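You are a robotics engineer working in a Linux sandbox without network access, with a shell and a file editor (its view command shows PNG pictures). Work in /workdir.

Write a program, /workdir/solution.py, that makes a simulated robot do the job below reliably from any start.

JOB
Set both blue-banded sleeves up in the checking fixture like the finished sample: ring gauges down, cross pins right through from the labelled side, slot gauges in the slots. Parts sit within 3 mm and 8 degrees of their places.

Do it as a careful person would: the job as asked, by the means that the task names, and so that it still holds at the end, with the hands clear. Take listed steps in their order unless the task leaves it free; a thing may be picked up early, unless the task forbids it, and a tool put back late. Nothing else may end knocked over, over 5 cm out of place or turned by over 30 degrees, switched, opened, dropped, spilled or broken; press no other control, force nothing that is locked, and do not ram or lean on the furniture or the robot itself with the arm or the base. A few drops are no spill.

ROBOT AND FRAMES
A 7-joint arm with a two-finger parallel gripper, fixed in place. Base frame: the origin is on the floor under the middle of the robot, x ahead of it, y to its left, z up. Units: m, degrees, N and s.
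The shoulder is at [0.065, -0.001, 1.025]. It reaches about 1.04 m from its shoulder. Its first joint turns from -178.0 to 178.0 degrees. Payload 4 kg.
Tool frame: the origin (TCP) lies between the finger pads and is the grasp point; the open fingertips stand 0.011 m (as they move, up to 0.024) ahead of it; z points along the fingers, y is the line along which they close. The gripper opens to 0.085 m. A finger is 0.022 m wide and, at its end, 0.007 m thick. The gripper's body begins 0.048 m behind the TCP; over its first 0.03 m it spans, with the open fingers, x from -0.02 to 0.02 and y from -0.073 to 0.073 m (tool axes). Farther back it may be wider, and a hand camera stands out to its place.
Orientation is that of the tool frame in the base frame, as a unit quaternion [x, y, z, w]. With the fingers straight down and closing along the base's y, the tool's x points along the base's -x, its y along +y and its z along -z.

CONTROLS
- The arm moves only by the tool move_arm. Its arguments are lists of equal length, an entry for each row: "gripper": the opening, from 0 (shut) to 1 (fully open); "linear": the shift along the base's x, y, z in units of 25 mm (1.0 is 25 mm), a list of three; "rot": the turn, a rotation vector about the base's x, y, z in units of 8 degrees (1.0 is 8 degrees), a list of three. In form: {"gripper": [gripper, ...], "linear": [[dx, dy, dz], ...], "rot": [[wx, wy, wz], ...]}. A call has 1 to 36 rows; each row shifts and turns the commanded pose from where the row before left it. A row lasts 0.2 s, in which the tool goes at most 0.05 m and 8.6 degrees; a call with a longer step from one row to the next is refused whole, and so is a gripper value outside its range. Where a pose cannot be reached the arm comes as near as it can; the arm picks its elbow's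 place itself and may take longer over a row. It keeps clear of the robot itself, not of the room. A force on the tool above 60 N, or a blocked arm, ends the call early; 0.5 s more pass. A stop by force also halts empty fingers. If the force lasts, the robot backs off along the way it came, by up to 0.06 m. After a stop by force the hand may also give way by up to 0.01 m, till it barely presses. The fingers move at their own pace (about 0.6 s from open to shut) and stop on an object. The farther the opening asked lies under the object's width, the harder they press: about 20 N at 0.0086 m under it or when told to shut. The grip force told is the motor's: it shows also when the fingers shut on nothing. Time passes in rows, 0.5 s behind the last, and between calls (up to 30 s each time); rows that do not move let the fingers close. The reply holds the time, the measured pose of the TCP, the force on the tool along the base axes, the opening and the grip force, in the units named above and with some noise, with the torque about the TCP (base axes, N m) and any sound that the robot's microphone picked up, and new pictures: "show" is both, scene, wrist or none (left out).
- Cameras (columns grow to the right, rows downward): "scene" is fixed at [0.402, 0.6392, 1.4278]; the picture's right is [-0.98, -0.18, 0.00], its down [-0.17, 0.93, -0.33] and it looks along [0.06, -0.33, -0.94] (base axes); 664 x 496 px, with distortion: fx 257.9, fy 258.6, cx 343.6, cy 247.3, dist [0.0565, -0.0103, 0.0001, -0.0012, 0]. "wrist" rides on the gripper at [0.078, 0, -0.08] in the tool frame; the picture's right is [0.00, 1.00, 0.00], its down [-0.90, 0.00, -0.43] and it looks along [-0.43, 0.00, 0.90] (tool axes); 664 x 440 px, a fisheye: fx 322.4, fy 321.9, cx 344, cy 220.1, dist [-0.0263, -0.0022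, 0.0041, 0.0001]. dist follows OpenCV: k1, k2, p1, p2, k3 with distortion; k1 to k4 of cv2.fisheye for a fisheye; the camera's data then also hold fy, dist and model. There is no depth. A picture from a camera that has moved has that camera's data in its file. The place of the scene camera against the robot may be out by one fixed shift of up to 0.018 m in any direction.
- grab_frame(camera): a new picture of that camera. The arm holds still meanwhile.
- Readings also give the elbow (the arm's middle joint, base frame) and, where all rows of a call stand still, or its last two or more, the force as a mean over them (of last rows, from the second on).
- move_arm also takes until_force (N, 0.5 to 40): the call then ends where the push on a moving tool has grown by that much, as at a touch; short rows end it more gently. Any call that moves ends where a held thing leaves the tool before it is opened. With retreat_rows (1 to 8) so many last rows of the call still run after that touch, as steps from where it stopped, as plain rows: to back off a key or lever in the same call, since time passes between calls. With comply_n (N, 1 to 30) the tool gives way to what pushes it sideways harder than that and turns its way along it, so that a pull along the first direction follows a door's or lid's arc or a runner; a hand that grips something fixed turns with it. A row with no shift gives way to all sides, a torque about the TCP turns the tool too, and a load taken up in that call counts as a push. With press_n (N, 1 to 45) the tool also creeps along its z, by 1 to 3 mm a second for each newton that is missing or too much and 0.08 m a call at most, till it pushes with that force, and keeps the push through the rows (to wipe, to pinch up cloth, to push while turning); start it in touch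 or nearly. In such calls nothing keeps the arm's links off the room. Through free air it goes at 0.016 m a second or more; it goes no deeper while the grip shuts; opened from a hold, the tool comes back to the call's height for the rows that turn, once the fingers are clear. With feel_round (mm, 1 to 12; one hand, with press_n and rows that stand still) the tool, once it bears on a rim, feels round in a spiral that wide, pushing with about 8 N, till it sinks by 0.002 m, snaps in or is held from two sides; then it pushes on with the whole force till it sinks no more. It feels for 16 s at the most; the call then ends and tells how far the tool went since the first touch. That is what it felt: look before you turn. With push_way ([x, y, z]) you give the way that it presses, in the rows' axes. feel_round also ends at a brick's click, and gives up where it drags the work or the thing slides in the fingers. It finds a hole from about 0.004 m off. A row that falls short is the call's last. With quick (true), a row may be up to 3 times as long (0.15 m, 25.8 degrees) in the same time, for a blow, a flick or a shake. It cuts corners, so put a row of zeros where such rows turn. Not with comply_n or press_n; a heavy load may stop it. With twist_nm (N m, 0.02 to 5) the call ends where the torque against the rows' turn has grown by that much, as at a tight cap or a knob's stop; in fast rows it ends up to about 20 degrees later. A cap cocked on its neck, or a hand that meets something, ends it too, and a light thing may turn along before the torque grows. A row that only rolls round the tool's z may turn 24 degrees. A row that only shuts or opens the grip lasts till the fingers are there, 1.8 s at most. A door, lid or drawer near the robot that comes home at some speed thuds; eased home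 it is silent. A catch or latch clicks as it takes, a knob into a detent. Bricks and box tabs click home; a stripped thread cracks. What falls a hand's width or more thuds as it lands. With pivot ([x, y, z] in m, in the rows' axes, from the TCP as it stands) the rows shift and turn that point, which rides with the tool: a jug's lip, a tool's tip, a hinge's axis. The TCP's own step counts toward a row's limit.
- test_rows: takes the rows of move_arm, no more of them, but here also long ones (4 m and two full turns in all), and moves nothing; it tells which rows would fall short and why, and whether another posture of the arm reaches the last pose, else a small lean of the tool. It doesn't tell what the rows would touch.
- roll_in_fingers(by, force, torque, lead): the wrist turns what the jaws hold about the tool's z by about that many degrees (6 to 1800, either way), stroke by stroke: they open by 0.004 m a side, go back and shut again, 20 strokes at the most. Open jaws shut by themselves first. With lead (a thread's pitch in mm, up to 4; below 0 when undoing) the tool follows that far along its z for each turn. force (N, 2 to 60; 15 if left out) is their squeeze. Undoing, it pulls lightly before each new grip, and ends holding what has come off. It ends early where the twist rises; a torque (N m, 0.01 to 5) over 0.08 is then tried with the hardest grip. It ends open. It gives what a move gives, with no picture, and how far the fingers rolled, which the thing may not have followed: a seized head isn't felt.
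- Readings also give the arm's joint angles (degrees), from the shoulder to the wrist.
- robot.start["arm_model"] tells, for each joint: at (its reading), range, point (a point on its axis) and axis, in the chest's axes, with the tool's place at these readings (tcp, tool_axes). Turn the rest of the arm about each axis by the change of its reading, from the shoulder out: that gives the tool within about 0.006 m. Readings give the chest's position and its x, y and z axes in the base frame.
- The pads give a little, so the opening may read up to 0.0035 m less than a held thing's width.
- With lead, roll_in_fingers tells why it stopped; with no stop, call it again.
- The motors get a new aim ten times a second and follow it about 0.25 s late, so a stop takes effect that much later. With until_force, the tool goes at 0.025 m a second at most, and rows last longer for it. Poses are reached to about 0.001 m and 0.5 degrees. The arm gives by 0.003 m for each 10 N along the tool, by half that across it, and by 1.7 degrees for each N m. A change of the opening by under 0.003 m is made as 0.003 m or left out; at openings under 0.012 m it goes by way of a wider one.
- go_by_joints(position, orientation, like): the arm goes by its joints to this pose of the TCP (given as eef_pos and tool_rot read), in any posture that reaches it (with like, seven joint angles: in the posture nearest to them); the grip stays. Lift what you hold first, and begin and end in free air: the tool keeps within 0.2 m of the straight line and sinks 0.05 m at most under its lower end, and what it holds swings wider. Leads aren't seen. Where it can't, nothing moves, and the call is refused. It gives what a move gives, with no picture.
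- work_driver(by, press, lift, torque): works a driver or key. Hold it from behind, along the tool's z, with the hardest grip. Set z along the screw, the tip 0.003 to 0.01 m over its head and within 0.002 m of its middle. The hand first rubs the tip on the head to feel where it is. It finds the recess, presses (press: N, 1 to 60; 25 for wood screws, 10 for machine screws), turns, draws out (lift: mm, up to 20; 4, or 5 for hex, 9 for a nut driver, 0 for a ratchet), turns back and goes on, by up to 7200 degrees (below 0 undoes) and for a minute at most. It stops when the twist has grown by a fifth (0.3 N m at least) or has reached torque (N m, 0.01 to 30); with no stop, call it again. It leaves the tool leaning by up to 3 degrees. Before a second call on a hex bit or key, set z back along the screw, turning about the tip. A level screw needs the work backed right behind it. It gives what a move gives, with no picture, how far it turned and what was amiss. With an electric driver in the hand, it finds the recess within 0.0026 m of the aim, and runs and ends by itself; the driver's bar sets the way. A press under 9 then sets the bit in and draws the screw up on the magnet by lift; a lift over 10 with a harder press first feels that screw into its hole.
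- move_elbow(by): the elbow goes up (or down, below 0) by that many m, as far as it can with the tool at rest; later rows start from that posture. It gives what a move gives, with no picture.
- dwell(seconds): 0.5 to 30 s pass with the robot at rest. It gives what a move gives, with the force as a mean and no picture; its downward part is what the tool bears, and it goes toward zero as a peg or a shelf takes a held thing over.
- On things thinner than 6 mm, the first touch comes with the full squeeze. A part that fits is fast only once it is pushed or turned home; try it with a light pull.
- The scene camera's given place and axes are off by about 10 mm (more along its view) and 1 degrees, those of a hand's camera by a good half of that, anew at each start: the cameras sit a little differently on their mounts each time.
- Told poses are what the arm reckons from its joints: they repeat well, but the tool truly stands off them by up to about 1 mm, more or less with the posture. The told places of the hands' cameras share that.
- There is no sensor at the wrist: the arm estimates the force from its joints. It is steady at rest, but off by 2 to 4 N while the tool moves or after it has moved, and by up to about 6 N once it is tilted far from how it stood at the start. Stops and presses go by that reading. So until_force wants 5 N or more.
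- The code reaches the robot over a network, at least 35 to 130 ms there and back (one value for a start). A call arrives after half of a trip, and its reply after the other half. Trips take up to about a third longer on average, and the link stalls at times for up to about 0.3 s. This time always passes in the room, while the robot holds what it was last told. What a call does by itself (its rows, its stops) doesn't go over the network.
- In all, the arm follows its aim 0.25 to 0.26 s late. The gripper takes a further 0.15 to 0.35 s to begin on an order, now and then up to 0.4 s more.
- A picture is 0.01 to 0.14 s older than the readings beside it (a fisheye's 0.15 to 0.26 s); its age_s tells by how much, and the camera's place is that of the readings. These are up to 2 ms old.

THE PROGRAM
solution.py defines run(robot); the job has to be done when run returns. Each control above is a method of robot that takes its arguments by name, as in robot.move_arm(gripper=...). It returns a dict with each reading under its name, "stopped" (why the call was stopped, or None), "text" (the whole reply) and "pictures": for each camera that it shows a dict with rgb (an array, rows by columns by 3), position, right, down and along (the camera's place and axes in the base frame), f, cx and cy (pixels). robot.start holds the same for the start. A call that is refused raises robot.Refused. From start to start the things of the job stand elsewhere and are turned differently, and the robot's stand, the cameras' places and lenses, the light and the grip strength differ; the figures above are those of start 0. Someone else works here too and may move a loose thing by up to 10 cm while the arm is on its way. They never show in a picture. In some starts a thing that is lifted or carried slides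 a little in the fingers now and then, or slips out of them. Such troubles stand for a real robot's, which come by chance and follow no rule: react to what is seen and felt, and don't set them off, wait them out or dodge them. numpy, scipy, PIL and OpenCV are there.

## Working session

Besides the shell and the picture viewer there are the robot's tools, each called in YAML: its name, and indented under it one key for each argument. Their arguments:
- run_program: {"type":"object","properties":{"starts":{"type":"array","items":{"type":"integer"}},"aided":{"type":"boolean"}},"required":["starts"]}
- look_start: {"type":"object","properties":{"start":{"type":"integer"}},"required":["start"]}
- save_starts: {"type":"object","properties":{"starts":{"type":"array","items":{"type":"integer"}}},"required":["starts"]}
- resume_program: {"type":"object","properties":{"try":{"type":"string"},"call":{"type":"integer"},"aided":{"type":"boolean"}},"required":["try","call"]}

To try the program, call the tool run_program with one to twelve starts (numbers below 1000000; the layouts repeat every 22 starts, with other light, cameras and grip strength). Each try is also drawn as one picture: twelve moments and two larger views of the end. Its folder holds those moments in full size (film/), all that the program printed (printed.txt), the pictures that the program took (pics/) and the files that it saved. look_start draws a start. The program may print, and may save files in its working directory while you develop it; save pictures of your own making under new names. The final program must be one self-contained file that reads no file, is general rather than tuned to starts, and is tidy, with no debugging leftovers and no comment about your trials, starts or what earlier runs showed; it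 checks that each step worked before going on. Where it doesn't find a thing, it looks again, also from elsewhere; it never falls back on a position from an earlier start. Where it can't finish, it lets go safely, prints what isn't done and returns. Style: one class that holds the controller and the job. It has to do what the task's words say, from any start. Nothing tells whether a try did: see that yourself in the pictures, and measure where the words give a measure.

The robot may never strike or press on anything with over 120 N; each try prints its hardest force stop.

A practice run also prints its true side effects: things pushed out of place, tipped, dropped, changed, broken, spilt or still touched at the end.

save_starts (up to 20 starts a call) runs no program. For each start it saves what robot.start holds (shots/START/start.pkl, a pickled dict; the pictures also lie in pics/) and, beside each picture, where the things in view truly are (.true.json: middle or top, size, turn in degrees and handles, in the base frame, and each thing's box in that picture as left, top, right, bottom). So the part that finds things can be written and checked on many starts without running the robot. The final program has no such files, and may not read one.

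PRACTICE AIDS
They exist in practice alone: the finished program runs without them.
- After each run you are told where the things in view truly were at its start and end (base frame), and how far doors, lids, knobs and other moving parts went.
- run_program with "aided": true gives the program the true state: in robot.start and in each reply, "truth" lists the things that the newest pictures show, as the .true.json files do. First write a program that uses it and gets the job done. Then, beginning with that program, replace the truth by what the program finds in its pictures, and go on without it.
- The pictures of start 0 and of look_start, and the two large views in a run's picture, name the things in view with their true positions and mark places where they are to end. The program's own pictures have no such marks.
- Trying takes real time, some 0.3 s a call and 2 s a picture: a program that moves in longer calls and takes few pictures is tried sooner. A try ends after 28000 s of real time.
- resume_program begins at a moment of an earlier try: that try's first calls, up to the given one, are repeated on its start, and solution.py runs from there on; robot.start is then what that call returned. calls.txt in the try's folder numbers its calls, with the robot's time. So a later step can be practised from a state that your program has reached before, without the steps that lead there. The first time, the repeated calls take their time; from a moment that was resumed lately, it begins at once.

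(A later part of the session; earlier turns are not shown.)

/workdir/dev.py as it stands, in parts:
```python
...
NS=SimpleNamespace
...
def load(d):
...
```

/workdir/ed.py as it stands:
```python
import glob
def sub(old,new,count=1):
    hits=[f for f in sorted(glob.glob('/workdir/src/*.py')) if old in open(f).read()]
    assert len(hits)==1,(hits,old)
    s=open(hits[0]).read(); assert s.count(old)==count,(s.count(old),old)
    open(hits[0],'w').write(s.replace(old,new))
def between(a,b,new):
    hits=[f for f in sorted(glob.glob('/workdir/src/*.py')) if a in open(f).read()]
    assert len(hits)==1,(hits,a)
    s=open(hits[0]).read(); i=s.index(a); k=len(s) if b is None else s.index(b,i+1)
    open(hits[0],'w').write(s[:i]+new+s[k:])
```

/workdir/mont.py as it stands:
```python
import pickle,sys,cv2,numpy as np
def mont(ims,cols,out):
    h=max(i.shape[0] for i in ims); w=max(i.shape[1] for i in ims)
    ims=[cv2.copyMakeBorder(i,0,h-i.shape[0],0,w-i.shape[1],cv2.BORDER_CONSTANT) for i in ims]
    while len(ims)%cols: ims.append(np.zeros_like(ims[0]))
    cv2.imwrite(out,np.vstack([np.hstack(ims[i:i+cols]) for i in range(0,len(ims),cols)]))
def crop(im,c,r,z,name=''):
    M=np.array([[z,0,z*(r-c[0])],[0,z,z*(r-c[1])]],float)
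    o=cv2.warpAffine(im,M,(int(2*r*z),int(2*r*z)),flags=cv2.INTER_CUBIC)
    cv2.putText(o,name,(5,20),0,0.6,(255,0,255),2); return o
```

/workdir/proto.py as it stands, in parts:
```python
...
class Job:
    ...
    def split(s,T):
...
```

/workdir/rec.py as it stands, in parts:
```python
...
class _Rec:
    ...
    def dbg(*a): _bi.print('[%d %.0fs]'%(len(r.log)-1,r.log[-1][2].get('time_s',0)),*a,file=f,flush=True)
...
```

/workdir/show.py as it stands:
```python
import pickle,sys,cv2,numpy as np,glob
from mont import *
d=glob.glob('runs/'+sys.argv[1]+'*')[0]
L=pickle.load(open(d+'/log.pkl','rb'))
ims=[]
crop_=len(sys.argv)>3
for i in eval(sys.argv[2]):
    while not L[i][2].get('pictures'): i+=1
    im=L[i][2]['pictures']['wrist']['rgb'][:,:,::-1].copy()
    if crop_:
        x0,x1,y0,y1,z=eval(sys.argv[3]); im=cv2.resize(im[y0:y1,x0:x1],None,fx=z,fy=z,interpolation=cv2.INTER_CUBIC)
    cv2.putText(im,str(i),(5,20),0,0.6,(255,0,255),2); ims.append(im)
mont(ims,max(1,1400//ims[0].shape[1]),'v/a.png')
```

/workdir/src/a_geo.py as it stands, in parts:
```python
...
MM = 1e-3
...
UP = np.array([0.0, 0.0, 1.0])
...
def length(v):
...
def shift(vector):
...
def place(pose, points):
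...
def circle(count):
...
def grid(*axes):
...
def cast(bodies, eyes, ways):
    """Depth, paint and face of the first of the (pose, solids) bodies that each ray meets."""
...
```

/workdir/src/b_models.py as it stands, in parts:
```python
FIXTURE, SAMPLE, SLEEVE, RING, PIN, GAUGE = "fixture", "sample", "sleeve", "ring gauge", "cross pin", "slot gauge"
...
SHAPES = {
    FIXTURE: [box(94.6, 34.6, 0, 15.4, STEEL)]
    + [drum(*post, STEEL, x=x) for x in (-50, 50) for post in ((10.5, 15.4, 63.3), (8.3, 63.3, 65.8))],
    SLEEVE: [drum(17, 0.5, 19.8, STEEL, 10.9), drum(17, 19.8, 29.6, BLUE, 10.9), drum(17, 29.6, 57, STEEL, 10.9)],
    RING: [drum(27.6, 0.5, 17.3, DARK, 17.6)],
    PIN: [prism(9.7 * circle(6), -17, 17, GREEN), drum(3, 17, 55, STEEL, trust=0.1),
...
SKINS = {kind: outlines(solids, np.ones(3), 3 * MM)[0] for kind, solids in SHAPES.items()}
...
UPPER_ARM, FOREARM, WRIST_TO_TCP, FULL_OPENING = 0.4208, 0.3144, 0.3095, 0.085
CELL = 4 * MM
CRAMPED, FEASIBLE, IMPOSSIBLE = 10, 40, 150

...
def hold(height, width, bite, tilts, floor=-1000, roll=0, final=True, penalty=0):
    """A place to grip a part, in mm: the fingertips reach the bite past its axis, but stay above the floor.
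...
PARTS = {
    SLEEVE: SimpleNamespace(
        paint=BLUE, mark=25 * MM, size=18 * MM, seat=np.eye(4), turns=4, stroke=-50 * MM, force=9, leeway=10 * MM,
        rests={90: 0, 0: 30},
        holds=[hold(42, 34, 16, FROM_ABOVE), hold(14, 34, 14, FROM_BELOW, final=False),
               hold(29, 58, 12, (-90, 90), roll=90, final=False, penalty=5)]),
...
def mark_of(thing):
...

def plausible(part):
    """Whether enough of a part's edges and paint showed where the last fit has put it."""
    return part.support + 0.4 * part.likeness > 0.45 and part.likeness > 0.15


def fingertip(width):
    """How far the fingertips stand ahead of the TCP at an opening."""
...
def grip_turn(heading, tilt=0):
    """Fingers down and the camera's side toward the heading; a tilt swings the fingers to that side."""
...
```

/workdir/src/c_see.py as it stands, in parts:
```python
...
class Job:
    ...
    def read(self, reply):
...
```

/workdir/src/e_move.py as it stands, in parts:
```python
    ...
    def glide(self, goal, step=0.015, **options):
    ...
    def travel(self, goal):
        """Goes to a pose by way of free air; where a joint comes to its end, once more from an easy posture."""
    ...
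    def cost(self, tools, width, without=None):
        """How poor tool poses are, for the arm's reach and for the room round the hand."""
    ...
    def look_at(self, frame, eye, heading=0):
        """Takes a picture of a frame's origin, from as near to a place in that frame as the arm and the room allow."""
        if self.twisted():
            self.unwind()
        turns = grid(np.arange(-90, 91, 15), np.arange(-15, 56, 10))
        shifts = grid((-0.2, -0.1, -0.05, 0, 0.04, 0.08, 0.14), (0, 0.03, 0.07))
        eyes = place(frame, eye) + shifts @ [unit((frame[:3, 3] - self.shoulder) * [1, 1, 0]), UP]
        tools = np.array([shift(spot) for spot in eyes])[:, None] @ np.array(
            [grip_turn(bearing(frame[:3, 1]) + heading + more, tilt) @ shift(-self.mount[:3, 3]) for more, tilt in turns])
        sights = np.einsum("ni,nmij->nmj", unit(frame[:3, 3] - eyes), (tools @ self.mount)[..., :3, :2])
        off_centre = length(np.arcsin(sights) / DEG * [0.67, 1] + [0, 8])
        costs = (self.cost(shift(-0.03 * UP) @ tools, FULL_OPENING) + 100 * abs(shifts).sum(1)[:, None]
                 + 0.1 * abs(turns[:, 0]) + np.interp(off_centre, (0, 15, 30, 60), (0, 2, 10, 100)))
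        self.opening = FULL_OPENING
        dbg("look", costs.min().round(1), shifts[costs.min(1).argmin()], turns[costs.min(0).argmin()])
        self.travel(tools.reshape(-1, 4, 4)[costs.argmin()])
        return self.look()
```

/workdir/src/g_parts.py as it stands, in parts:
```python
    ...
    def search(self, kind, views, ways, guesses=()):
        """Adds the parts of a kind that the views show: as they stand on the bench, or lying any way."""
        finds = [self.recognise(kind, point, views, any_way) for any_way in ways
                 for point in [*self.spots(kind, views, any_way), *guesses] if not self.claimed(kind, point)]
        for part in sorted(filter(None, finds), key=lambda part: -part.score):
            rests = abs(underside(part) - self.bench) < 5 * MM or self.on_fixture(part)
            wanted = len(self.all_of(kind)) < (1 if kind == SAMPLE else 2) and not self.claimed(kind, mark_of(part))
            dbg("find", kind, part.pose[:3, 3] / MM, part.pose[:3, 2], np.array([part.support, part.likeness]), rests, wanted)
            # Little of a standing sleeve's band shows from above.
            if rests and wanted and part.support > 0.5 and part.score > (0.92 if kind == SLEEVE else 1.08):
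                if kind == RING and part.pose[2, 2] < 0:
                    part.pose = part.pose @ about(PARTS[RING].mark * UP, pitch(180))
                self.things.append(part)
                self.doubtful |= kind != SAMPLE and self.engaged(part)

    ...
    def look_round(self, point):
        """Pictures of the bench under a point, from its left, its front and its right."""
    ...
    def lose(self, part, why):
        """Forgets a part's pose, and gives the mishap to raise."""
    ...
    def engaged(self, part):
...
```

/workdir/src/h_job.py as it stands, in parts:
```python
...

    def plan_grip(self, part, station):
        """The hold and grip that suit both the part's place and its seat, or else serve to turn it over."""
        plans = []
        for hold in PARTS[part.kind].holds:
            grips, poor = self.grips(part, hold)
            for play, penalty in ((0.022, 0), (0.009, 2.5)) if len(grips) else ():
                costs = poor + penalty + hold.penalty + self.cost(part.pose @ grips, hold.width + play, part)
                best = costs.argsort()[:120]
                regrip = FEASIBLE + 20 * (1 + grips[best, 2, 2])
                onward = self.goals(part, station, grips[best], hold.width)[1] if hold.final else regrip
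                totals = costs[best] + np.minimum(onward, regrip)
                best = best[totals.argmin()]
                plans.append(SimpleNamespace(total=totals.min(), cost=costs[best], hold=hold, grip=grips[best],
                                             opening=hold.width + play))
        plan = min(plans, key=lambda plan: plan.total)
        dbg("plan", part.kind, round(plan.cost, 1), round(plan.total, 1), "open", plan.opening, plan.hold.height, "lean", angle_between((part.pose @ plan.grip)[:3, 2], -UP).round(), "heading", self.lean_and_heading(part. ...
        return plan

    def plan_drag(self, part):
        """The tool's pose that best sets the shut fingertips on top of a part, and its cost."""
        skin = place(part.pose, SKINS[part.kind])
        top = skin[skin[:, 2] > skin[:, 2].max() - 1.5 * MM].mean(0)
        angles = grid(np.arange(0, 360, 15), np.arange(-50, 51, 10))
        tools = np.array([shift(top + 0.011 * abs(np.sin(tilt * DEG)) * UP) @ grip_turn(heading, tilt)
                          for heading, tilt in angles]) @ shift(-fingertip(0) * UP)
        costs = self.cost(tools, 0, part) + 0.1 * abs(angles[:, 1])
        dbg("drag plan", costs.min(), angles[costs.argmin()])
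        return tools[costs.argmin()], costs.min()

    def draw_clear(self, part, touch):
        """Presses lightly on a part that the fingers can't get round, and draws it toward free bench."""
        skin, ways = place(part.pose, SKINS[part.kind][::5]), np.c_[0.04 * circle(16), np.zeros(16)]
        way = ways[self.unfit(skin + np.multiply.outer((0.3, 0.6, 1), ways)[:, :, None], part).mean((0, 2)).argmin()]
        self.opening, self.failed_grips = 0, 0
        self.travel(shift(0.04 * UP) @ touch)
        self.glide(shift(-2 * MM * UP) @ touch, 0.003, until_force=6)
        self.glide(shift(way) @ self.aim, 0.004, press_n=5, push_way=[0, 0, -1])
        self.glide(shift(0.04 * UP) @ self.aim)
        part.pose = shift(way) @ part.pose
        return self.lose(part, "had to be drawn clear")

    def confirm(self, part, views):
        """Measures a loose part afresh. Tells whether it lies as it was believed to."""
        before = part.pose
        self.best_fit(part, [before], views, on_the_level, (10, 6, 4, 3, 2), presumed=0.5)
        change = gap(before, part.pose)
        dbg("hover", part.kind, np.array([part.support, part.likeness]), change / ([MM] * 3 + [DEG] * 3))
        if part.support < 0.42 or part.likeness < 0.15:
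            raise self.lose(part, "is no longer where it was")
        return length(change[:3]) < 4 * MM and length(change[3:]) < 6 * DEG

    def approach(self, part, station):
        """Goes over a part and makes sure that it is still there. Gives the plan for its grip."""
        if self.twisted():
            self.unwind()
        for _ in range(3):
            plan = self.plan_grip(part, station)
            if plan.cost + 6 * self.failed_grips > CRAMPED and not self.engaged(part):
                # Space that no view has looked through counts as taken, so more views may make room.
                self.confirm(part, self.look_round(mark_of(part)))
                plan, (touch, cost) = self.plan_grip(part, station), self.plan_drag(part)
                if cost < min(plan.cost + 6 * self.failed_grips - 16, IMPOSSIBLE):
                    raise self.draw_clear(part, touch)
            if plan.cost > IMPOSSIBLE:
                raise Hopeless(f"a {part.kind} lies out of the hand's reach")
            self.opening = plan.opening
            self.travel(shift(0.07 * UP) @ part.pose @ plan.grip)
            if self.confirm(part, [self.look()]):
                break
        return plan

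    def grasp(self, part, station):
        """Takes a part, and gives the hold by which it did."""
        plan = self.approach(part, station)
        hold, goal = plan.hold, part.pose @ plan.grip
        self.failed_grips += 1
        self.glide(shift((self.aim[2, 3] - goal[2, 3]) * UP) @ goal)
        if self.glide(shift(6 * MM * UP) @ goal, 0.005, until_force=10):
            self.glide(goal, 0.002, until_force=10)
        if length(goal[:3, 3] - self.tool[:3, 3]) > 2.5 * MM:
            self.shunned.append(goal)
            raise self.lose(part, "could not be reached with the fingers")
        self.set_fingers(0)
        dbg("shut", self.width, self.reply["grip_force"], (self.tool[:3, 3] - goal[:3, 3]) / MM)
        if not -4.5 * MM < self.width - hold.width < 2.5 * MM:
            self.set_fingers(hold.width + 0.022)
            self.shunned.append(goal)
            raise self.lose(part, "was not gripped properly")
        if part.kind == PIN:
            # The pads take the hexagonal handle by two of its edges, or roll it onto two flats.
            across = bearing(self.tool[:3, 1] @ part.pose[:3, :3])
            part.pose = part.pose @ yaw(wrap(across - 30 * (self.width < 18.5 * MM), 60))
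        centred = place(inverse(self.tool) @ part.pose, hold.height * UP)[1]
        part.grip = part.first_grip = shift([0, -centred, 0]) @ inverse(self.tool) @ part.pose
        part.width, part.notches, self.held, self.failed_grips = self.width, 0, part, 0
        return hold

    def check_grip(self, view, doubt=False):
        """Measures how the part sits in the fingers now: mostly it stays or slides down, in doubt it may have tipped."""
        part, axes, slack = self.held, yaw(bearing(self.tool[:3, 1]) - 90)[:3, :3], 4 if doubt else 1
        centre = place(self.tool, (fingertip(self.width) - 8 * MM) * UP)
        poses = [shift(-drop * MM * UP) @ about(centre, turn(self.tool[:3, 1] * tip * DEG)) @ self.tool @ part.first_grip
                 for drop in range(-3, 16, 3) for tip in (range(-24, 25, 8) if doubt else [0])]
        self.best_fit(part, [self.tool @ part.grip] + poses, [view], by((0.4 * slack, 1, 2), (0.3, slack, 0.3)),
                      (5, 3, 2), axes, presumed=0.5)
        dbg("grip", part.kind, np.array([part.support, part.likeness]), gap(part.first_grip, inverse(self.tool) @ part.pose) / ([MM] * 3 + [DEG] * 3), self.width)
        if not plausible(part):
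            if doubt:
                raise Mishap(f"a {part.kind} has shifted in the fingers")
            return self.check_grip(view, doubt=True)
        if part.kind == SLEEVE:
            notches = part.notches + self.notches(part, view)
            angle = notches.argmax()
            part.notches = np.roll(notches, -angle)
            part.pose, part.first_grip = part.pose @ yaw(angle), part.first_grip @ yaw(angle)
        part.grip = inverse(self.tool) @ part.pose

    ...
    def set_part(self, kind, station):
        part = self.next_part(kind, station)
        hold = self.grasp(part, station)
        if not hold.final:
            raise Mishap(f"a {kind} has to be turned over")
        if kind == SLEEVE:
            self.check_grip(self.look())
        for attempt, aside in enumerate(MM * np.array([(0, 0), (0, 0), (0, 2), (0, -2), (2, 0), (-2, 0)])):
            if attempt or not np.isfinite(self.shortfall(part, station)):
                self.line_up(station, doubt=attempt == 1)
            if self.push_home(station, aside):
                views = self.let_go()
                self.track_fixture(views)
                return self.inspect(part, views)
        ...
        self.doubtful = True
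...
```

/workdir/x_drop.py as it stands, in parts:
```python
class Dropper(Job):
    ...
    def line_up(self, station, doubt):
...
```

```bash
cd /workdir; python - <<'E'
from ed import *
sub("""        self.opening = FULL_OPENING
        dbg("look",""","""        self.opening = self.opening if self.held else FULL_OPENING
        dbg("look",""")
sub("MM * np.array([(0, 0), (0, 0), (0, 2), (0, -2), (2, 0), (-2, 0)])","1.5 * MM * np.array([(0, 0), (0, 0), (0, -1), (0, 1), (1, 0), (-1, 0)])")
sub("self.line_up(station, doubt=attempt == 1)","self.line_up(station, doubt=attempt > 0)")
sub("def plan_grip(self, part, station):","def plan_grip(self, part, station, offset=(0, 0, 0)):")
sub("""                costs = poor + penalty + hold.penalty + self.cost(part.pose @ grips, hold.width + play, part)
""","""                tools = shift(offset) @ part.pose @ grips
                costs = poor + penalty + hold.penalty + self.cost(tools, hold.width + play, part)
""")
between("    def plan_drag(","    def confirm(",'''    def plan_drag(self, part):
        """The tool's pose that best sets the shut fingertips on a part, its cost, and the way to freer bench."""
        skin, mark = place(part.pose, SKINS[part.kind]), mark_of(part)
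        depth = cast([(part.pose, SHAPES[part.kind])], mark + UP, -UP[None])[0][0]
        top = mark + UP * (1 - depth if np.isfinite(depth) else skin[:, 2].max() - mark[2])
        angles = grid(np.arange(0, 360, 15), np.arange(-50, 51, 10))
        tools = np.array([shift(top) @ grip_turn(heading, tilt) @ shift([11 * MM * np.sign(tilt), 0, -fingertip(0)])
                          for heading, tilt in angles])
        costs = self.cost(tools, 0, part) + 0.1 * abs(angles[:, 1])
        ways = np.c_[np.r_[0.04 * circle(16), 0.07 * circle(16)], np.zeros(32)]
        unfit = self.unfit(skin[::5] + np.multiply.outer((0.25, 0.5, 0.75, 1), ways)[:, :, None], part).mean((0, 2))
        dbg("drag plan", costs.min(), angles[costs.argmin()], ways[(unfit + 5 * length(ways)).argmin()])
        return tools[costs.argmin()], costs.min(), ways[(unfit + 5 * length(ways)).argmin()]

    def draw_clear(self, part, touch, way):
        """Presses lightly on a part that the fingers can't get round, and draws it along the bench."""
        self.opening = 0
        self.urge_to_drag -= 8
        self.travel(shift(0.04 * UP) @ touch)
        self.glide(shift(-4 * MM * UP) @ touch, 0.003, until_force=6)
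        self.glide(shift(way) @ self.aim, 0.004, press_n=5, push_way=[0, 0, -1])
        self.glide(shift(0.05 * UP) @ self.aim)
        part.pose = shift(way) @ part.pose
        return self.lose(part, "had to be drawn clear")

''')
between("            if plan.cost + 6 * self.failed_grips > CRAMPED","            if plan.cost > IMPOSSIBLE",'''            if plan.cost + self.urge_to_drag > CRAMPED and not self.engaged(part):
                # Space that no view has looked through counts as taken, so more views may make room.
                self.confirm(part, self.look_round(mark_of(part)))
                plan, (touch, cost, way) = self.plan_grip(part, station), self.plan_drag(part)
                gain = plan.cost - self.plan_grip(part, station, way).cost - cost / 2
                if cost < IMPOSSIBLE and (gain + self.urge_to_drag > 6 or plan.cost > IMPOSSIBLE):
                    raise self.draw_clear(part, touch, way)
''')
sub("        self.failed_grips += 1\n","        self.urge_to_drag += 6\n")
sub("part.width, part.notches, self.held, self.failed_grips = self.width, 0, part, 0","part.width, part.notches, self.held, self.urge_to_drag = self.width, 0, part, 0")
sub("        self.failed_grips = 0\n","        self.refuted = []\n        self.urge_to_drag = 0\n")
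sub("CRAMPED, FEASIBLE, IMPOSSIBLE = 10, 40, 150","CRAMPED, FEASIBLE, IMPOSSIBLE = 9, 40, 150")
sub("""        if part.support < 0.42 or part.likeness < 0.15:
            raise self.lose(part, "is no longer where it was")
""","""        if not plausible(part):
            self.refuted.append(place(before, PARTS[part.kind].mark * UP))
            raise self.lose(part, "is no longer where it was")
""")
sub("""            # Little of a standing sleeve's band shows from above.
            if rests and wanted and part.support > 0.5 and part.score > (0.92 if kind == SLEEVE else 1.08):
""","""            refuted = any(length(point - mark_of(part)) < 0.025 for point in self.refuted)
            # Little of a standing sleeve's band shows from above.
            if rests and wanted and part.support > 0.5 and part.score > 1.08 - 0.16 * (kind == SLEEVE) + 0.2 * refuted:
""")
E
grep -h "hover" runs/01[0-9]_*/dbg.txt runs/020*/dbg.txt | python -c "
import sys,re
r=[]
for l in sys.stdin:
    m=re.search(r'hover (.*?) \[(.*?)\] \[(.*?)\]',l); s,k=map(float,m[2].split()); r.append((round(s+.4*k,2),s,k,m[1][:6],[round(float(x)) for x in m[3].split()[:2]]))
print(len(r)); print(sorted(x for x in r if 0.27<x[0]<0.78 and x[2]>0.1))"; ls states | tail -8
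```

```text
451
[(0.28, 0.17, 0.27, 'sleeve', [0, -1]), (0.28, 0.18, 0.24, 'sleeve', [-1, -1]), (0.28, 0.18, 0.25, 'sleeve', [-1, -2]), (0.28, 0.18, 0.25, 'sleeve', [-1, 1]), (0.28, 0.18, 0.26, 'sleeve', [-1, -1]), (0.29, 0.19, 0.25, 'sleeve', [-1, -1]), (0.3, 0.19, 0.27, 'sleeve', [-2, -2]), (0.3, 0.2, 0.25, 'sleeve', [0, -2]), (0.3, 0.2, 0.26, 'sleeve', [-1, -1]), (0.49, 0.29, 0.5, 'cross ', [0, 0]), (0.61, 0.47, 0.36, 'sleeve', [0, 0]), (0.64, 0.47, 0.43, 'sleeve', [1, 0]), (0.64, 0.5, 0.36, 'sleeve', [0, 0]), (0.65, 0.53, 0.3, 'sleeve', [0, 0]), (0.66, 0.5, 0.4, 'sleeve', [0, -1]), (0.66, 0.52, 0.34, 'sleeve', [0, 0]), (0.67, 0.5, 0.42, 'sleeve', [0, 0]), (0.67, 0.5, 0.43, 'sleeve', [1, 0]), (0.68, 0.48, 0.5, 'sleeve', [1, 0]), (0.68, 0.51, 0.43, 'sleeve', [0, 0]), (0.68, 0.53, 0.37, 'sleeve', [1, 0]), (0.68, 0.54, 0.35, 'sleeve', [1, 0]), (0.68, 0.55, 0.33, 'sleeve', [0, -1]), (0.68, 0.56, 0.3, 'sleeve', [0, 0]), (0.7, 0.58, 0.3, 'sleeve', [0, 1]), (0.7, 0.59, 0.28, 'sleeve', [0, 0]), (0.71, 0.52, 0.48, 'ring g', [0, -1]), (0.71, 0.53, 0.46, 'sleeve', [0, -1]), (0.71, 0.55, 0.39, 'sleeve', [0, 0]), (0.73, 0.45, 0.7, 'cross ', [1, 2]), (0.73, 0.57, 0.4, 'sleeve', [0, -1]), (0.73, 0.58, 0.38, 'sleeve', [1, 0]), (0.73, 0.61, 0.29, 'sleeve', [0, -1]), (0.74, 0.56, 0.46, 'sleeve', [0, -1]), (0.75, 0.41, 0.84, 'slot g', [-1, 1]), (0.76, 0.6, 0.39, 'sleeve', [0, 1])]
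012_start13_36.pkl
012_start13_47.pkl
018_start14_22.pkl
018_start14_257.pkl
018_start14_57.pkl
018_start14_68.pkl
020_start22_172.pkl
020_start25_44.pkl
```

```bash
cd /workdir; python - <<'E'
from ed import *
sub("def plausible(part):","def plausible(part, least=0.45):")
sub("return part.support + 0.4 * part.likeness > 0.45 and","return part.support + 0.4 * part.likeness > least and")
sub("""        if not plausible(part):
            self.refuted""","""        if not plausible(part, 0.55):
            self.refuted""")
E
sleep 500; ls states | grep 020; python show.py 020_start24 "[402,411,412,429,430,447]" "(170,510,120,420,1.3)"; python - <<'E'
from dev import *
L=load('020_start24')
j=Job(NS(start=L[0][2]))
for i in (406,408,409,424,427,428,444,446,447):
    j.read(L[i][2]); print(i,(j.tool[:3,3]/MM).round(),j.tool[:3,2].round(2),j.tool[:3,0].round(2),j.width,(L[i][2]['stopped'] or '')[:40])
E
```

```text
020_start22_172.pkl
020_start22_302.pkl
020_start25_393.pkl
020_start25_44.pkl
020_start25_508.pkl
020_start32_342.pkl
406 [466. 226. 766.] [-0.22  0.71 -0.67] [0.14 0.7  0.7 ] 0.0344 
408 [490. 168. 800.] [-0.43  0.75 -0.5 ] [ 0.25 -0.43 -0.87] 0.0344 
409 [490. 168. 800.] [-0.43  0.75 -0.5 ] [ 0.25 -0.43 -0.87] 0.0504 
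424 [436. 202. 762.] [ 0.46 -0.53 -0.71] [ 0.47 -0.53  0.7 ] 0.0339 
427 [490. 169. 799.] [-0.43  0.75 -0.5 ] [ 0.25 -0.43 -0.87] 0.0501 
428 [490. 169. 799.] [-0.43  0.75 -0.5 ] [ 0.25 -0.43 -0.87] 0.0501 
444 [519. 147. 764.] [-0.38  0.46 -0.8 ] [ 0.52 -0.61 -0.59] 0.0339 
446 [491. 169. 767.] [-0.09  0.33 -0.94] [ 0.24 -0.91 -0.34] 0.0339 stopped in row 14: the force on the tool
447 [491. 169. 767.] [-0.09  0.33 -0.94] [ 0.24 -0.91 -0.34] 0.0504 
```

View /workdir/v/a.png

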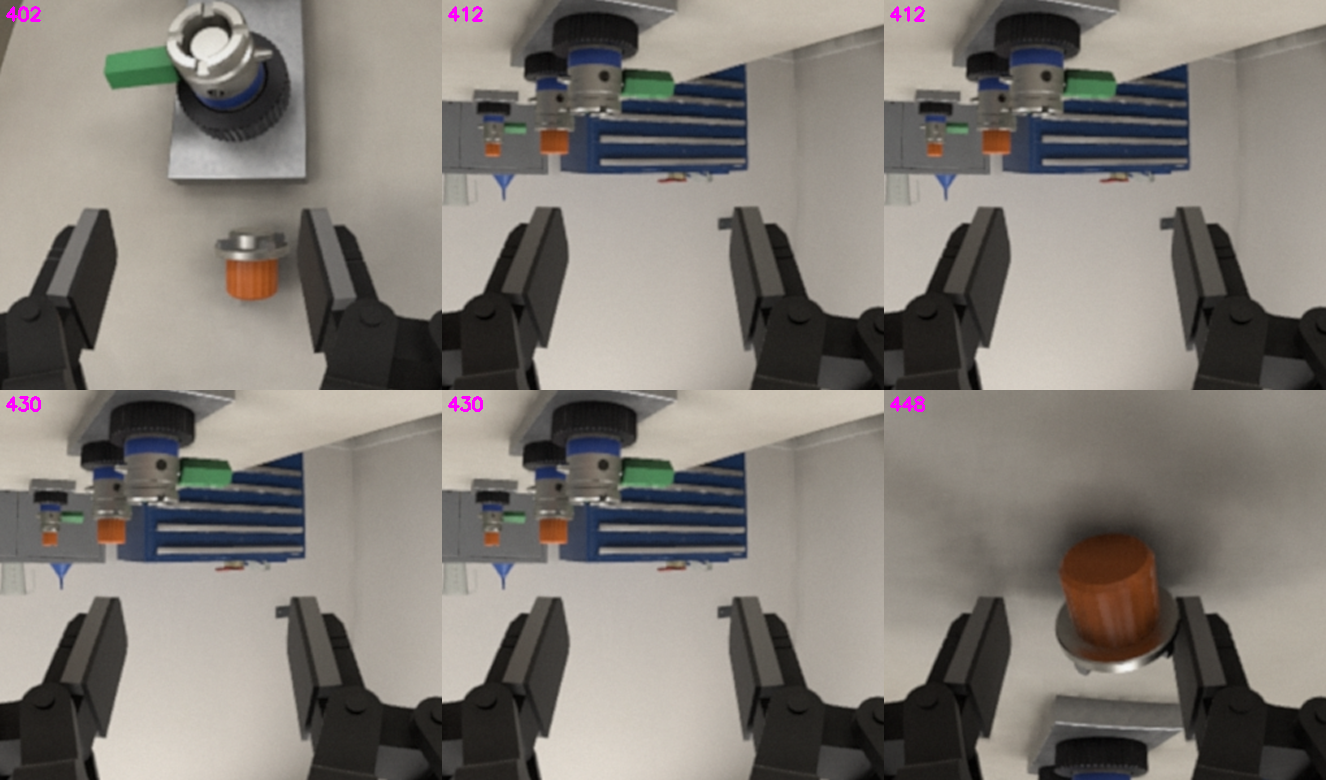

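```bash
cd /workdir && wc -l src/* && cat src/h_job.py
```

```text
  191 src/a_geo.py
  194 src/b_models.py
  141 src/c_see.py
  120 src/d_find.py
  203 src/e_move.py
  117 src/f_fixture.py
  100 src/g_parts.py
  323 src/h_job.py
 1389 total

    # ------------------------------------------------------------------------------------ handling

    def grips(self, part, hold):
        """The poses of the tool, in a part's frame, that take it by a hold, and how poor each is."""
        angles = grid(bearing(-part.pose[2, :3]) + np.arange(0, 360, 15), hold.tilts)
        grips = np.array([shift(hold.height * UP) @ grip_turn(*pair) @ yaw(hold.roll) for pair in angles])
        grips = grips[(part.pose @ grips)[:, 2, 2] < -0.4]
        corners = grid((-11 * MM, 11 * MM), np.array([-1, 1]) * (hold.width / 2 + 8 * MM), [0], [1])
        bites = hold.bite
        for rows, floor in (((part.pose @ grips)[:, 2], underside(part) + 1.5 * MM), (grips[:, 2], hold.floor)):
            bites = np.minimum(bites, ((rows @ corners.T).min(1) - floor) / np.maximum(-rows[:, 2], 0.01))
        poor = 3 * (1 - bites / hold.bite) + 200 * (bites < 0) + 20 * abs((part.pose @ grips)[:, 2, 1])
        grips[:, :3, 3] += grips[:, :3, 2] * (bites - fingertip(hold.width))[:, None]
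        return grips, poor

    def goals(self, part, station, grips, width):
        """For each grip the tool's pose that seats a part best, and its cost."""
        turns = PARTS[part.kind].turns
        seats = np.array([self.seat(part.kind, station) @ yaw(360 * turn / turns) for turn in range(turns)])
        tools = seats @ grips[:, None]
        costs = self.cost(tools, width + 0.016, part)
        if part.kind == GAUGE:
            # The hand has to be able to go on by a quarter turn, to find the slots.
            costs = np.max([np.roll(costs, -more, 1) for more in range(turns // 4 + 2)], 0)
        if part is self.held:
            costs += 0.5 * np.tanh(abs(tools - self.tool)[..., :3, :3].sum((-1, -2)))
        return tools[np.arange(len(grips)), costs.argmin(1)], costs.min(1)

    def plan_grip(self, part, station, offset=(0, 0, 0)):
        """The hold and grip that suit both the part's place and its seat, or else serve to turn it over."""
        plans = []
        for hold in PARTS[part.kind].holds:
            grips, poor = self.grips(part, hold)
            for play, penalty in ((0.022, 0), (0.009, 2.5)) if len(grips) else ():
                tools = shift(offset) @ part.pose @ grips
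                costs = poor + penalty + hold.penalty + self.cost(tools, hold.width + play, part)
                best = costs.argsort()[:120]
                regrip = FEASIBLE + 20 * (1 + grips[best, 2, 2])
                onward = self.goals(part, station, grips[best], hold.width)[1] if hold.final else regrip
                totals = costs[best] + np.minimum(onward, regrip)
                best = best[totals.argmin()]
                plans.append(SimpleNamespace(total=totals.min(), cost=costs[best], hold=hold, grip=grips[best],
                                             opening=hold.width + play))
        plan = min(plans, key=lambda plan: plan.total)
        dbg("plan", part.kind, round(plan.cost, 1), round(plan.total, 1), "open", plan.opening, plan.hold.height, "lean", angle_between((part.pose @ plan.grip)[:3, 2], -UP).round(), "heading", self.lean_and_heading(part.pose @ plan.grip)[1].round())
        return plan

    def plan_drag(self, part):
        """The tool's pose that best sets the shut fingertips on a part, its cost, and the way to freer bench."""
        skin, mark = place(part.pose, SKINS[part.kind]), mark_of(part)
        depth = cast([(part.pose, SHAPES[part.kind])], mark + UP, -UP[None])[0][0]
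        top = mark + UP * (1 - depth if np.isfinite(depth) else skin[:, 2].max() - mark[2])
        angles = grid(np.arange(0, 360, 15), np.arange(-50, 51, 10))
        tools = np.array([shift(top) @ grip_turn(heading, tilt) @ shift([11 * MM * np.sign(tilt), 0, -fingertip(0)])
                          for heading, tilt in angles])
        costs = self.cost(tools, 0, part) + 0.1 * abs(angles[:, 1])
        ways = np.c_[np.r_[0.04 * circle(16), 0.07 * circle(16)], np.zeros(32)]
        unfit = self.unfit(skin[::5] + np.multiply.outer((0.25, 0.5, 0.75, 1), ways)[:, :, None], part).mean((0, 2))
        dbg("drag plan", costs.min(), angles[costs.argmin()], ways[(unfit + 5 * length(ways)).argmin()])
        return tools[costs.argmin()], costs.min(), ways[(unfit + 5 * length(ways)).argmin()]

    def draw_clear(self, part, touch, way):
        """Presses lightly on a part that the fingers can't get round, and draws it along the bench."""
        self.opening = 0
        self.urge_to_drag -= 8
        self.travel(shift(0.04 * UP) @ touch)
        self.glide(shift(-4 * MM * UP) @ touch, 0.003, until_force=6)
        self.glide(shift(way) @ self.aim, 0.004, press_n=5, push_way=[0, 0, -1])
        self.glide(shift(0.05 * UP) @ self.aim)
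        part.pose = shift(way) @ part.pose
        return self.lose(part, "had to be drawn clear")

    def confirm(self, part, views):
        """Measures a loose part afresh. Tells whether it lies as it was believed to."""
        before = part.pose
        self.best_fit(part, [before], views, on_the_level, (10, 6, 4, 3, 2), presumed=0.5)
        change = gap(before, part.pose)
        dbg("hover", part.kind, np.array([part.support, part.likeness]), change / ([MM] * 3 + [DEG] * 3))
        if not plausible(part, 0.55):
            self.refuted.append(place(before, PARTS[part.kind].mark * UP))
            raise self.lose(part, "is no longer where it was")
        return length(change[:3]) < 4 * MM and length(change[3:]) < 6 * DEG

    def approach(self, part, station):
        """Goes over a part and makes sure that it is still there. Gives the plan for its grip."""
        if self.twisted():
            self.unwind()
        for _ in range(3):
            plan = self.plan_grip(part, station)
            if plan.cost + self.urge_to_drag > CRAMPED and not self.engaged(part):
                # Space that no view has looked through counts as taken, so more views may make room.
                self.confirm(part, self.look_round(mark_of(part)))
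                plan, (touch, cost, way) = self.plan_grip(part, station), self.plan_drag(part)
                gain = plan.cost - self.plan_grip(part, station, way).cost - cost / 2
                if cost < IMPOSSIBLE and (gain + self.urge_to_drag > 6 or plan.cost > IMPOSSIBLE):
                    raise self.draw_clear(part, touch, way)
            if plan.cost > IMPOSSIBLE:
                raise Hopeless(f"a {part.kind} lies out of the hand's reach")
            self.opening = plan.opening
            self.travel(shift(0.07 * UP) @ part.pose @ plan.grip)
            if self.confirm(part, [self.look()]):
                break
        return plan

    def grasp(self, part, station):
        """Takes a part, and gives the hold by which it did."""
        plan = self.approach(part, station)
        hold, goal = plan.hold, part.pose @ plan.grip
        self.urge_to_drag += 6
        self.glide(shift((self.aim[2, 3] - goal[2, 3]) * UP) @ goal)
        if self.glide(shift(6 * MM * UP) @ goal, 0.005, until_force=10):
            self.glide(goal, 0.002, until_force=10)
        if length(goal[:3, 3] - self.tool[:3, 3]) > 2.5 * MM:
            self.shunned.append(goal)
            raise self.lose(part, "could not be reached with the fingers")
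        self.set_fingers(0)
        dbg("shut", self.width, self.reply["grip_force"], (self.tool[:3, 3] - goal[:3, 3]) / MM)
        if not -4.5 * MM < self.width - hold.width < 2.5 * MM:
            self.set_fingers(hold.width + 0.022)
            self.shunned.append(goal)
            raise self.lose(part, "was not gripped properly")
        if part.kind == PIN:
            # The pads take the hexagonal handle by two of its edges, or roll it onto two flats.
            across = bearing(self.tool[:3, 1] @ part.pose[:3, :3])
            part.pose = part.pose @ yaw(wrap(across - 30 * (self.width < 18.5 * MM), 60))
        centred = place(inverse(self.tool) @ part.pose, hold.height * UP)[1]
        part.grip = part.first_grip = shift([0, -centred, 0]) @ inverse(self.tool) @ part.pose
        part.width, part.notches, self.held, self.urge_to_drag = self.width, 0, part, 0
        return hold

    def check_grip(self, view, doubt=False):
        """Measures how the part sits in the fingers now: mostly it stays or slides down, in doubt it may have tipped."""
        part, axes, slack = self.held, yaw(bearing(self.tool[:3, 1]) - 90)[:3, :3], 4 if doubt else 1
        centre = place(self.tool, (fingertip(self.width) - 8 * MM) * UP)
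        poses = [shift(-drop * MM * UP) @ about(centre, turn(self.tool[:3, 1] * tip * DEG)) @ self.tool @ part.first_grip
                 for drop in range(-3, 16, 3) for tip in (range(-24, 25, 8) if doubt else [0])]
        self.best_fit(part, [self.tool @ part.grip] + poses, [view], by((0.4 * slack, 1, 2), (0.3, slack, 0.3)),
                      (5, 3, 2), axes, presumed=0.5)
        dbg("grip", part.kind, np.array([part.support, part.likeness]), gap(part.first_grip, inverse(self.tool) @ part.pose) / ([MM] * 3 + [DEG] * 3), self.width)
        if not plausible(part):
            if doubt:
                raise Mishap(f"a {part.kind} has shifted in the fingers")
            return self.check_grip(view, doubt=True)
        if part.kind == SLEEVE:
            notches = part.notches + self.notches(part, view)
            angle = notches.argmax()
            part.notches = np.roll(notches, -angle)
            part.pose, part.first_grip = part.pose @ yaw(angle), part.first_grip @ yaw(angle)
        part.grip = inverse(self.tool) @ part.pose

    def let_go(self):
        """Opens the fingers and lifts them clear; gives a view from before and one from after the lift."""
        self.held = None
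        self.set_fingers(self.width + 0.016)
        close = self.look()
        self.glide(shift(0.07 * UP) @ self.aim)
        return [close, self.look()]

    def unfit(self, spots, part):
        """How poor points of the bench are as a place for a part: crowded, near the edge or hard to reach."""
        crowding = sum(self.heights(self.relief(part, margin), spots) > 0.005 for margin in (0.01, 0.03, 0.05, 0.07, 0.09))
        return (crowding + 20 * np.maximum(abs(length((spots - self.shoulder)[..., :2]) - 0.52) - 0.06, 0)
                + 40 * np.maximum(-place(inverse(self.area), spots)[..., 1] - 0.1, 0))

    def put_down(self):
        """Sets the held part on a free patch of the bench, upright if the hand can lean so far."""
        part = self.held
        spots = place(self.area, grid(np.arange(-0.3, 0.31, 0.02), np.arange(-0.12, 0.13, 0.02), [0]))
        spot = spots[(self.unfit(spots, part) + length(spots - self.tool[:3, 3])).argmin()]
        points = np.r_[place(part.grip, SKINS[part.kind]), hand_hull(self.width + 0.016) + 2 * MM * UP]
        tools = np.array([grip_turn(*pair) for pair in grid(np.arange(0, 360, 15), np.arange(-60, 61, 2))])
        tools[:, :3, 3] = spot - np.outer((tools[:, 2, :3] @ points.T).min(1), UP)
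        axes = (tools @ part.grip)[:, :3, 2]
        costs = np.min([poor + 3 * abs(90 - angle_between(axes, UP) - slope)
                        for slope, poor in PARTS[part.kind].rests.items()], 0)
        if part.kind != PIN:
            # A part that lies is taken from its top's side, which therefore should not face away.
            costs += 10 * np.maximum(axes[:, :2] @ unit((spot - self.shoulder)[:2]), 0)
        goal = tools[(costs + self.cost(shift(2 * MM * UP) @ tools, self.width + 0.016, part)).argmin()]
        self.travel(shift(0.025 * UP) @ goal)
        self.glide(shift(-3 * MM * UP) @ goal, 0.002, until_force=6)
        self.lose(part, "was put down")
        self.let_go()

    # ------------------------------------------------------------------------------------- the job

    def goal(self, station):
        tools, costs = self.goals(self.held, station, inverse(self.held.grip)[None], self.width)
        if costs[0] > FEASIBLE:
            raise Mishap(f"a {self.held.kind} has to be taken another way")
        return tools[0]

    def line_up(self, station, doubt):
        """Brings the held part before its seat, and measures both from there."""
        kind = self.held.kind
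        for height in (0.045 * (kind == PIN), 0, 0, 0):
            back = shift(height * UP - self.way_in(kind, station) * (abs(PARTS[kind].stroke) + 0.022))
            before = self.goal(station)
            self.travel(back @ before)
            view = self.look()
            self.check_grip(view, doubt)
            doubt = False
            if self.track_fixture([view]) and not height:
                change = gap(before, self.goal(station))
                if length(np.cross(change[:3], self.way_in(kind, station))) < 10 * MM and length(change[3:]) < 10 * DEG:
                    return
        raise Mishap(f"a {kind} could not be lined up")

    def find_slots(self):
        """Turns the gauge on the sleeve under a light push, pausing where it sinks, till its blades are in."""
        levels = [self.tool[2, 3]] * 2
        while len(levels) < 30 and levels[0] - levels[-1] < 2.5 * MM:
            angle = -1 if levels[-2] - levels[-1] > 0.6 * MM else 4
            self.follow([about(self.held.pose[:3, 3], yaw(angle)) @ self.aim], press_n=7, push_way=[0, 0, -1])
            levels.append(self.tool[2, 3])
            dbg("twist", (levels[0] - self.tool[2, 3]) / MM, self.reply["force"], self.reply["ft_torque"])
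        self.glide(about(self.held.pose[:3, 3], yaw(-1)) @ self.aim)

    def push_home(self, station, aside):
        """Pushes the held part gently along its way in. Tells whether it got to its seat."""
        part, way = self.held, self.way_in(self.held.kind, station)
        goal = shift(self.seat(part.kind, station)[:3, :2] @ aside) @ self.goal(station)
        start = min(abs(PARTS[part.kind].stroke) + 5 * MM, (goal - self.tool)[:3, 3] @ way)
        self.glide(shift(-way * start) @ goal, 0.008)
        self.settle(shift(-way * start) @ goal)
        # The fixture stands loose, so a pin is not pushed past its seat.
        end = 0 if part.kind == PIN else -3 * MM
        stops = np.r_[np.arange(start, start - 0.018, -0.002), np.arange(start - 0.018, end, -0.004)]
        self.follow([shift(-way * stop) @ goal for stop in [*stops[stops > end], end]], until_force=PARTS[part.kind].force)
        dbg("pushed", (self.tool[:3, 3] - goal[:3, 3]) @ self.seat(part.kind, station)[:3, :3] / MM, self.reply["force"])
        for turning in (part.kind == GAUGE, False):
            view = self.look()
            self.track_fixture([view])
            self.check_grip(view)
            dbg("short", self.shortfall(part, station) / MM)
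            home = self.seated(part, station, PARTS[part.kind].leeway)
            if home or not turning or not self.engaged(part):
                return home
            self.find_slots()

    def set_part(self, kind, station):
        part = self.next_part(kind, station)
        hold = self.grasp(part, station)
        if not hold.final:
            raise Mishap(f"a {kind} has to be turned over")
        if kind == SLEEVE:
            self.check_grip(self.look())
        for attempt, aside in enumerate(1.5 * MM * np.array([(0, 0), (0, 0), (0, -1), (0, 1), (1, 0), (-1, 0)])):
            if attempt or not np.isfinite(self.shortfall(part, station)):
                self.line_up(station, doubt=attempt > 0)
            if self.push_home(station, aside):
                views = self.let_go()
                self.track_fixture(views)
                return self.inspect(part, views)
            way = self.way_in(kind, station)
            back = abs(PARTS[kind].stroke) + 0.022 - (self.seat(kind, station) - part.pose)[:3, 3] @ way
            self.glide(shift(-way * back) @ self.aim, 0.005, until_force=15)
        self.doubtful = True
        raise Mishap(f"a {kind} would not go in")

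    def check_all(self):
        """Looks over what is on the fixture from the labelled side. A pin vouches for the sleeve it goes through."""
        views = [self.look_at(self.fixture.pose @ shift([0.04 * side, 0, 0.04]), (0.06 * side, -0.09, 0.19), 40 * side)
                 for side in (-1, 1)]
        if self.track_fixture(views):
            undone = self.undone()
            for kind, station in product(ORDER, STATIONS):
                for part in self.all_of(kind) if kind != SLEEVE or (PIN, station) in undone else ():
                    if np.isfinite(self.shortfall(part, station)):
                        self.inspect(part, views)
            self.doubtful = False

    def free_hand(self):
        if self.held and self.engaged(self.held):
            self.let_go()
        elif self.held:
            self.put_down()

    def step(self):
        """Does the next thing that the job needs. Tells whether it is finished."""
        self.free_hand()
        if not self.ready:
            self.get_bearings()
        for kind in ORDER:
            while len(self.all_of(kind)) < 2:
                self.hunt(kind)
        if self.doubtful:
            self.check_all()
        elif self.undone():
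            self.set_part(*self.undone()[0])
            self.doubtful |= not self.undone()
        return not self.doubtful and not self.undone()

    def attempt(self, action):
        """Gives what an action gives, or reports the trouble that ended it."""
        try:
            return action()
        except Hopeless as trouble:
            print(f"Giving up: {trouble}.")
            return True
        except (Mishap, self.robot.Refused, ArithmeticError, ValueError, cv2.error) as trouble:
            print(f"Trouble: {trouble}.")
            dbg("TROUBLE", trouble if isinstance(trouble, Mishap) else __import__("traceback").format_exc())
            return False

    def lower_and_let_go(self):
        if self.held:
            self.glide(shift((self.bench - self.aim[2, 3]) * UP) @ self.aim, 0.004, until_force=6)
            self.let_go()

    def run(self):
        for _ in range(60):
            if self.attempt(self.step):
                break
        for action in (self.free_hand, self.lower_and_let_go, self.rise):
            self.attempt(action)
        missing = [f"{station} {kind}" for kind, station in self.undone()]
        print(f"Not done: {', '.join(missing)}." if missing else "Both sleeves are set up.")


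def run(robot):
    Job(robot).run()
```

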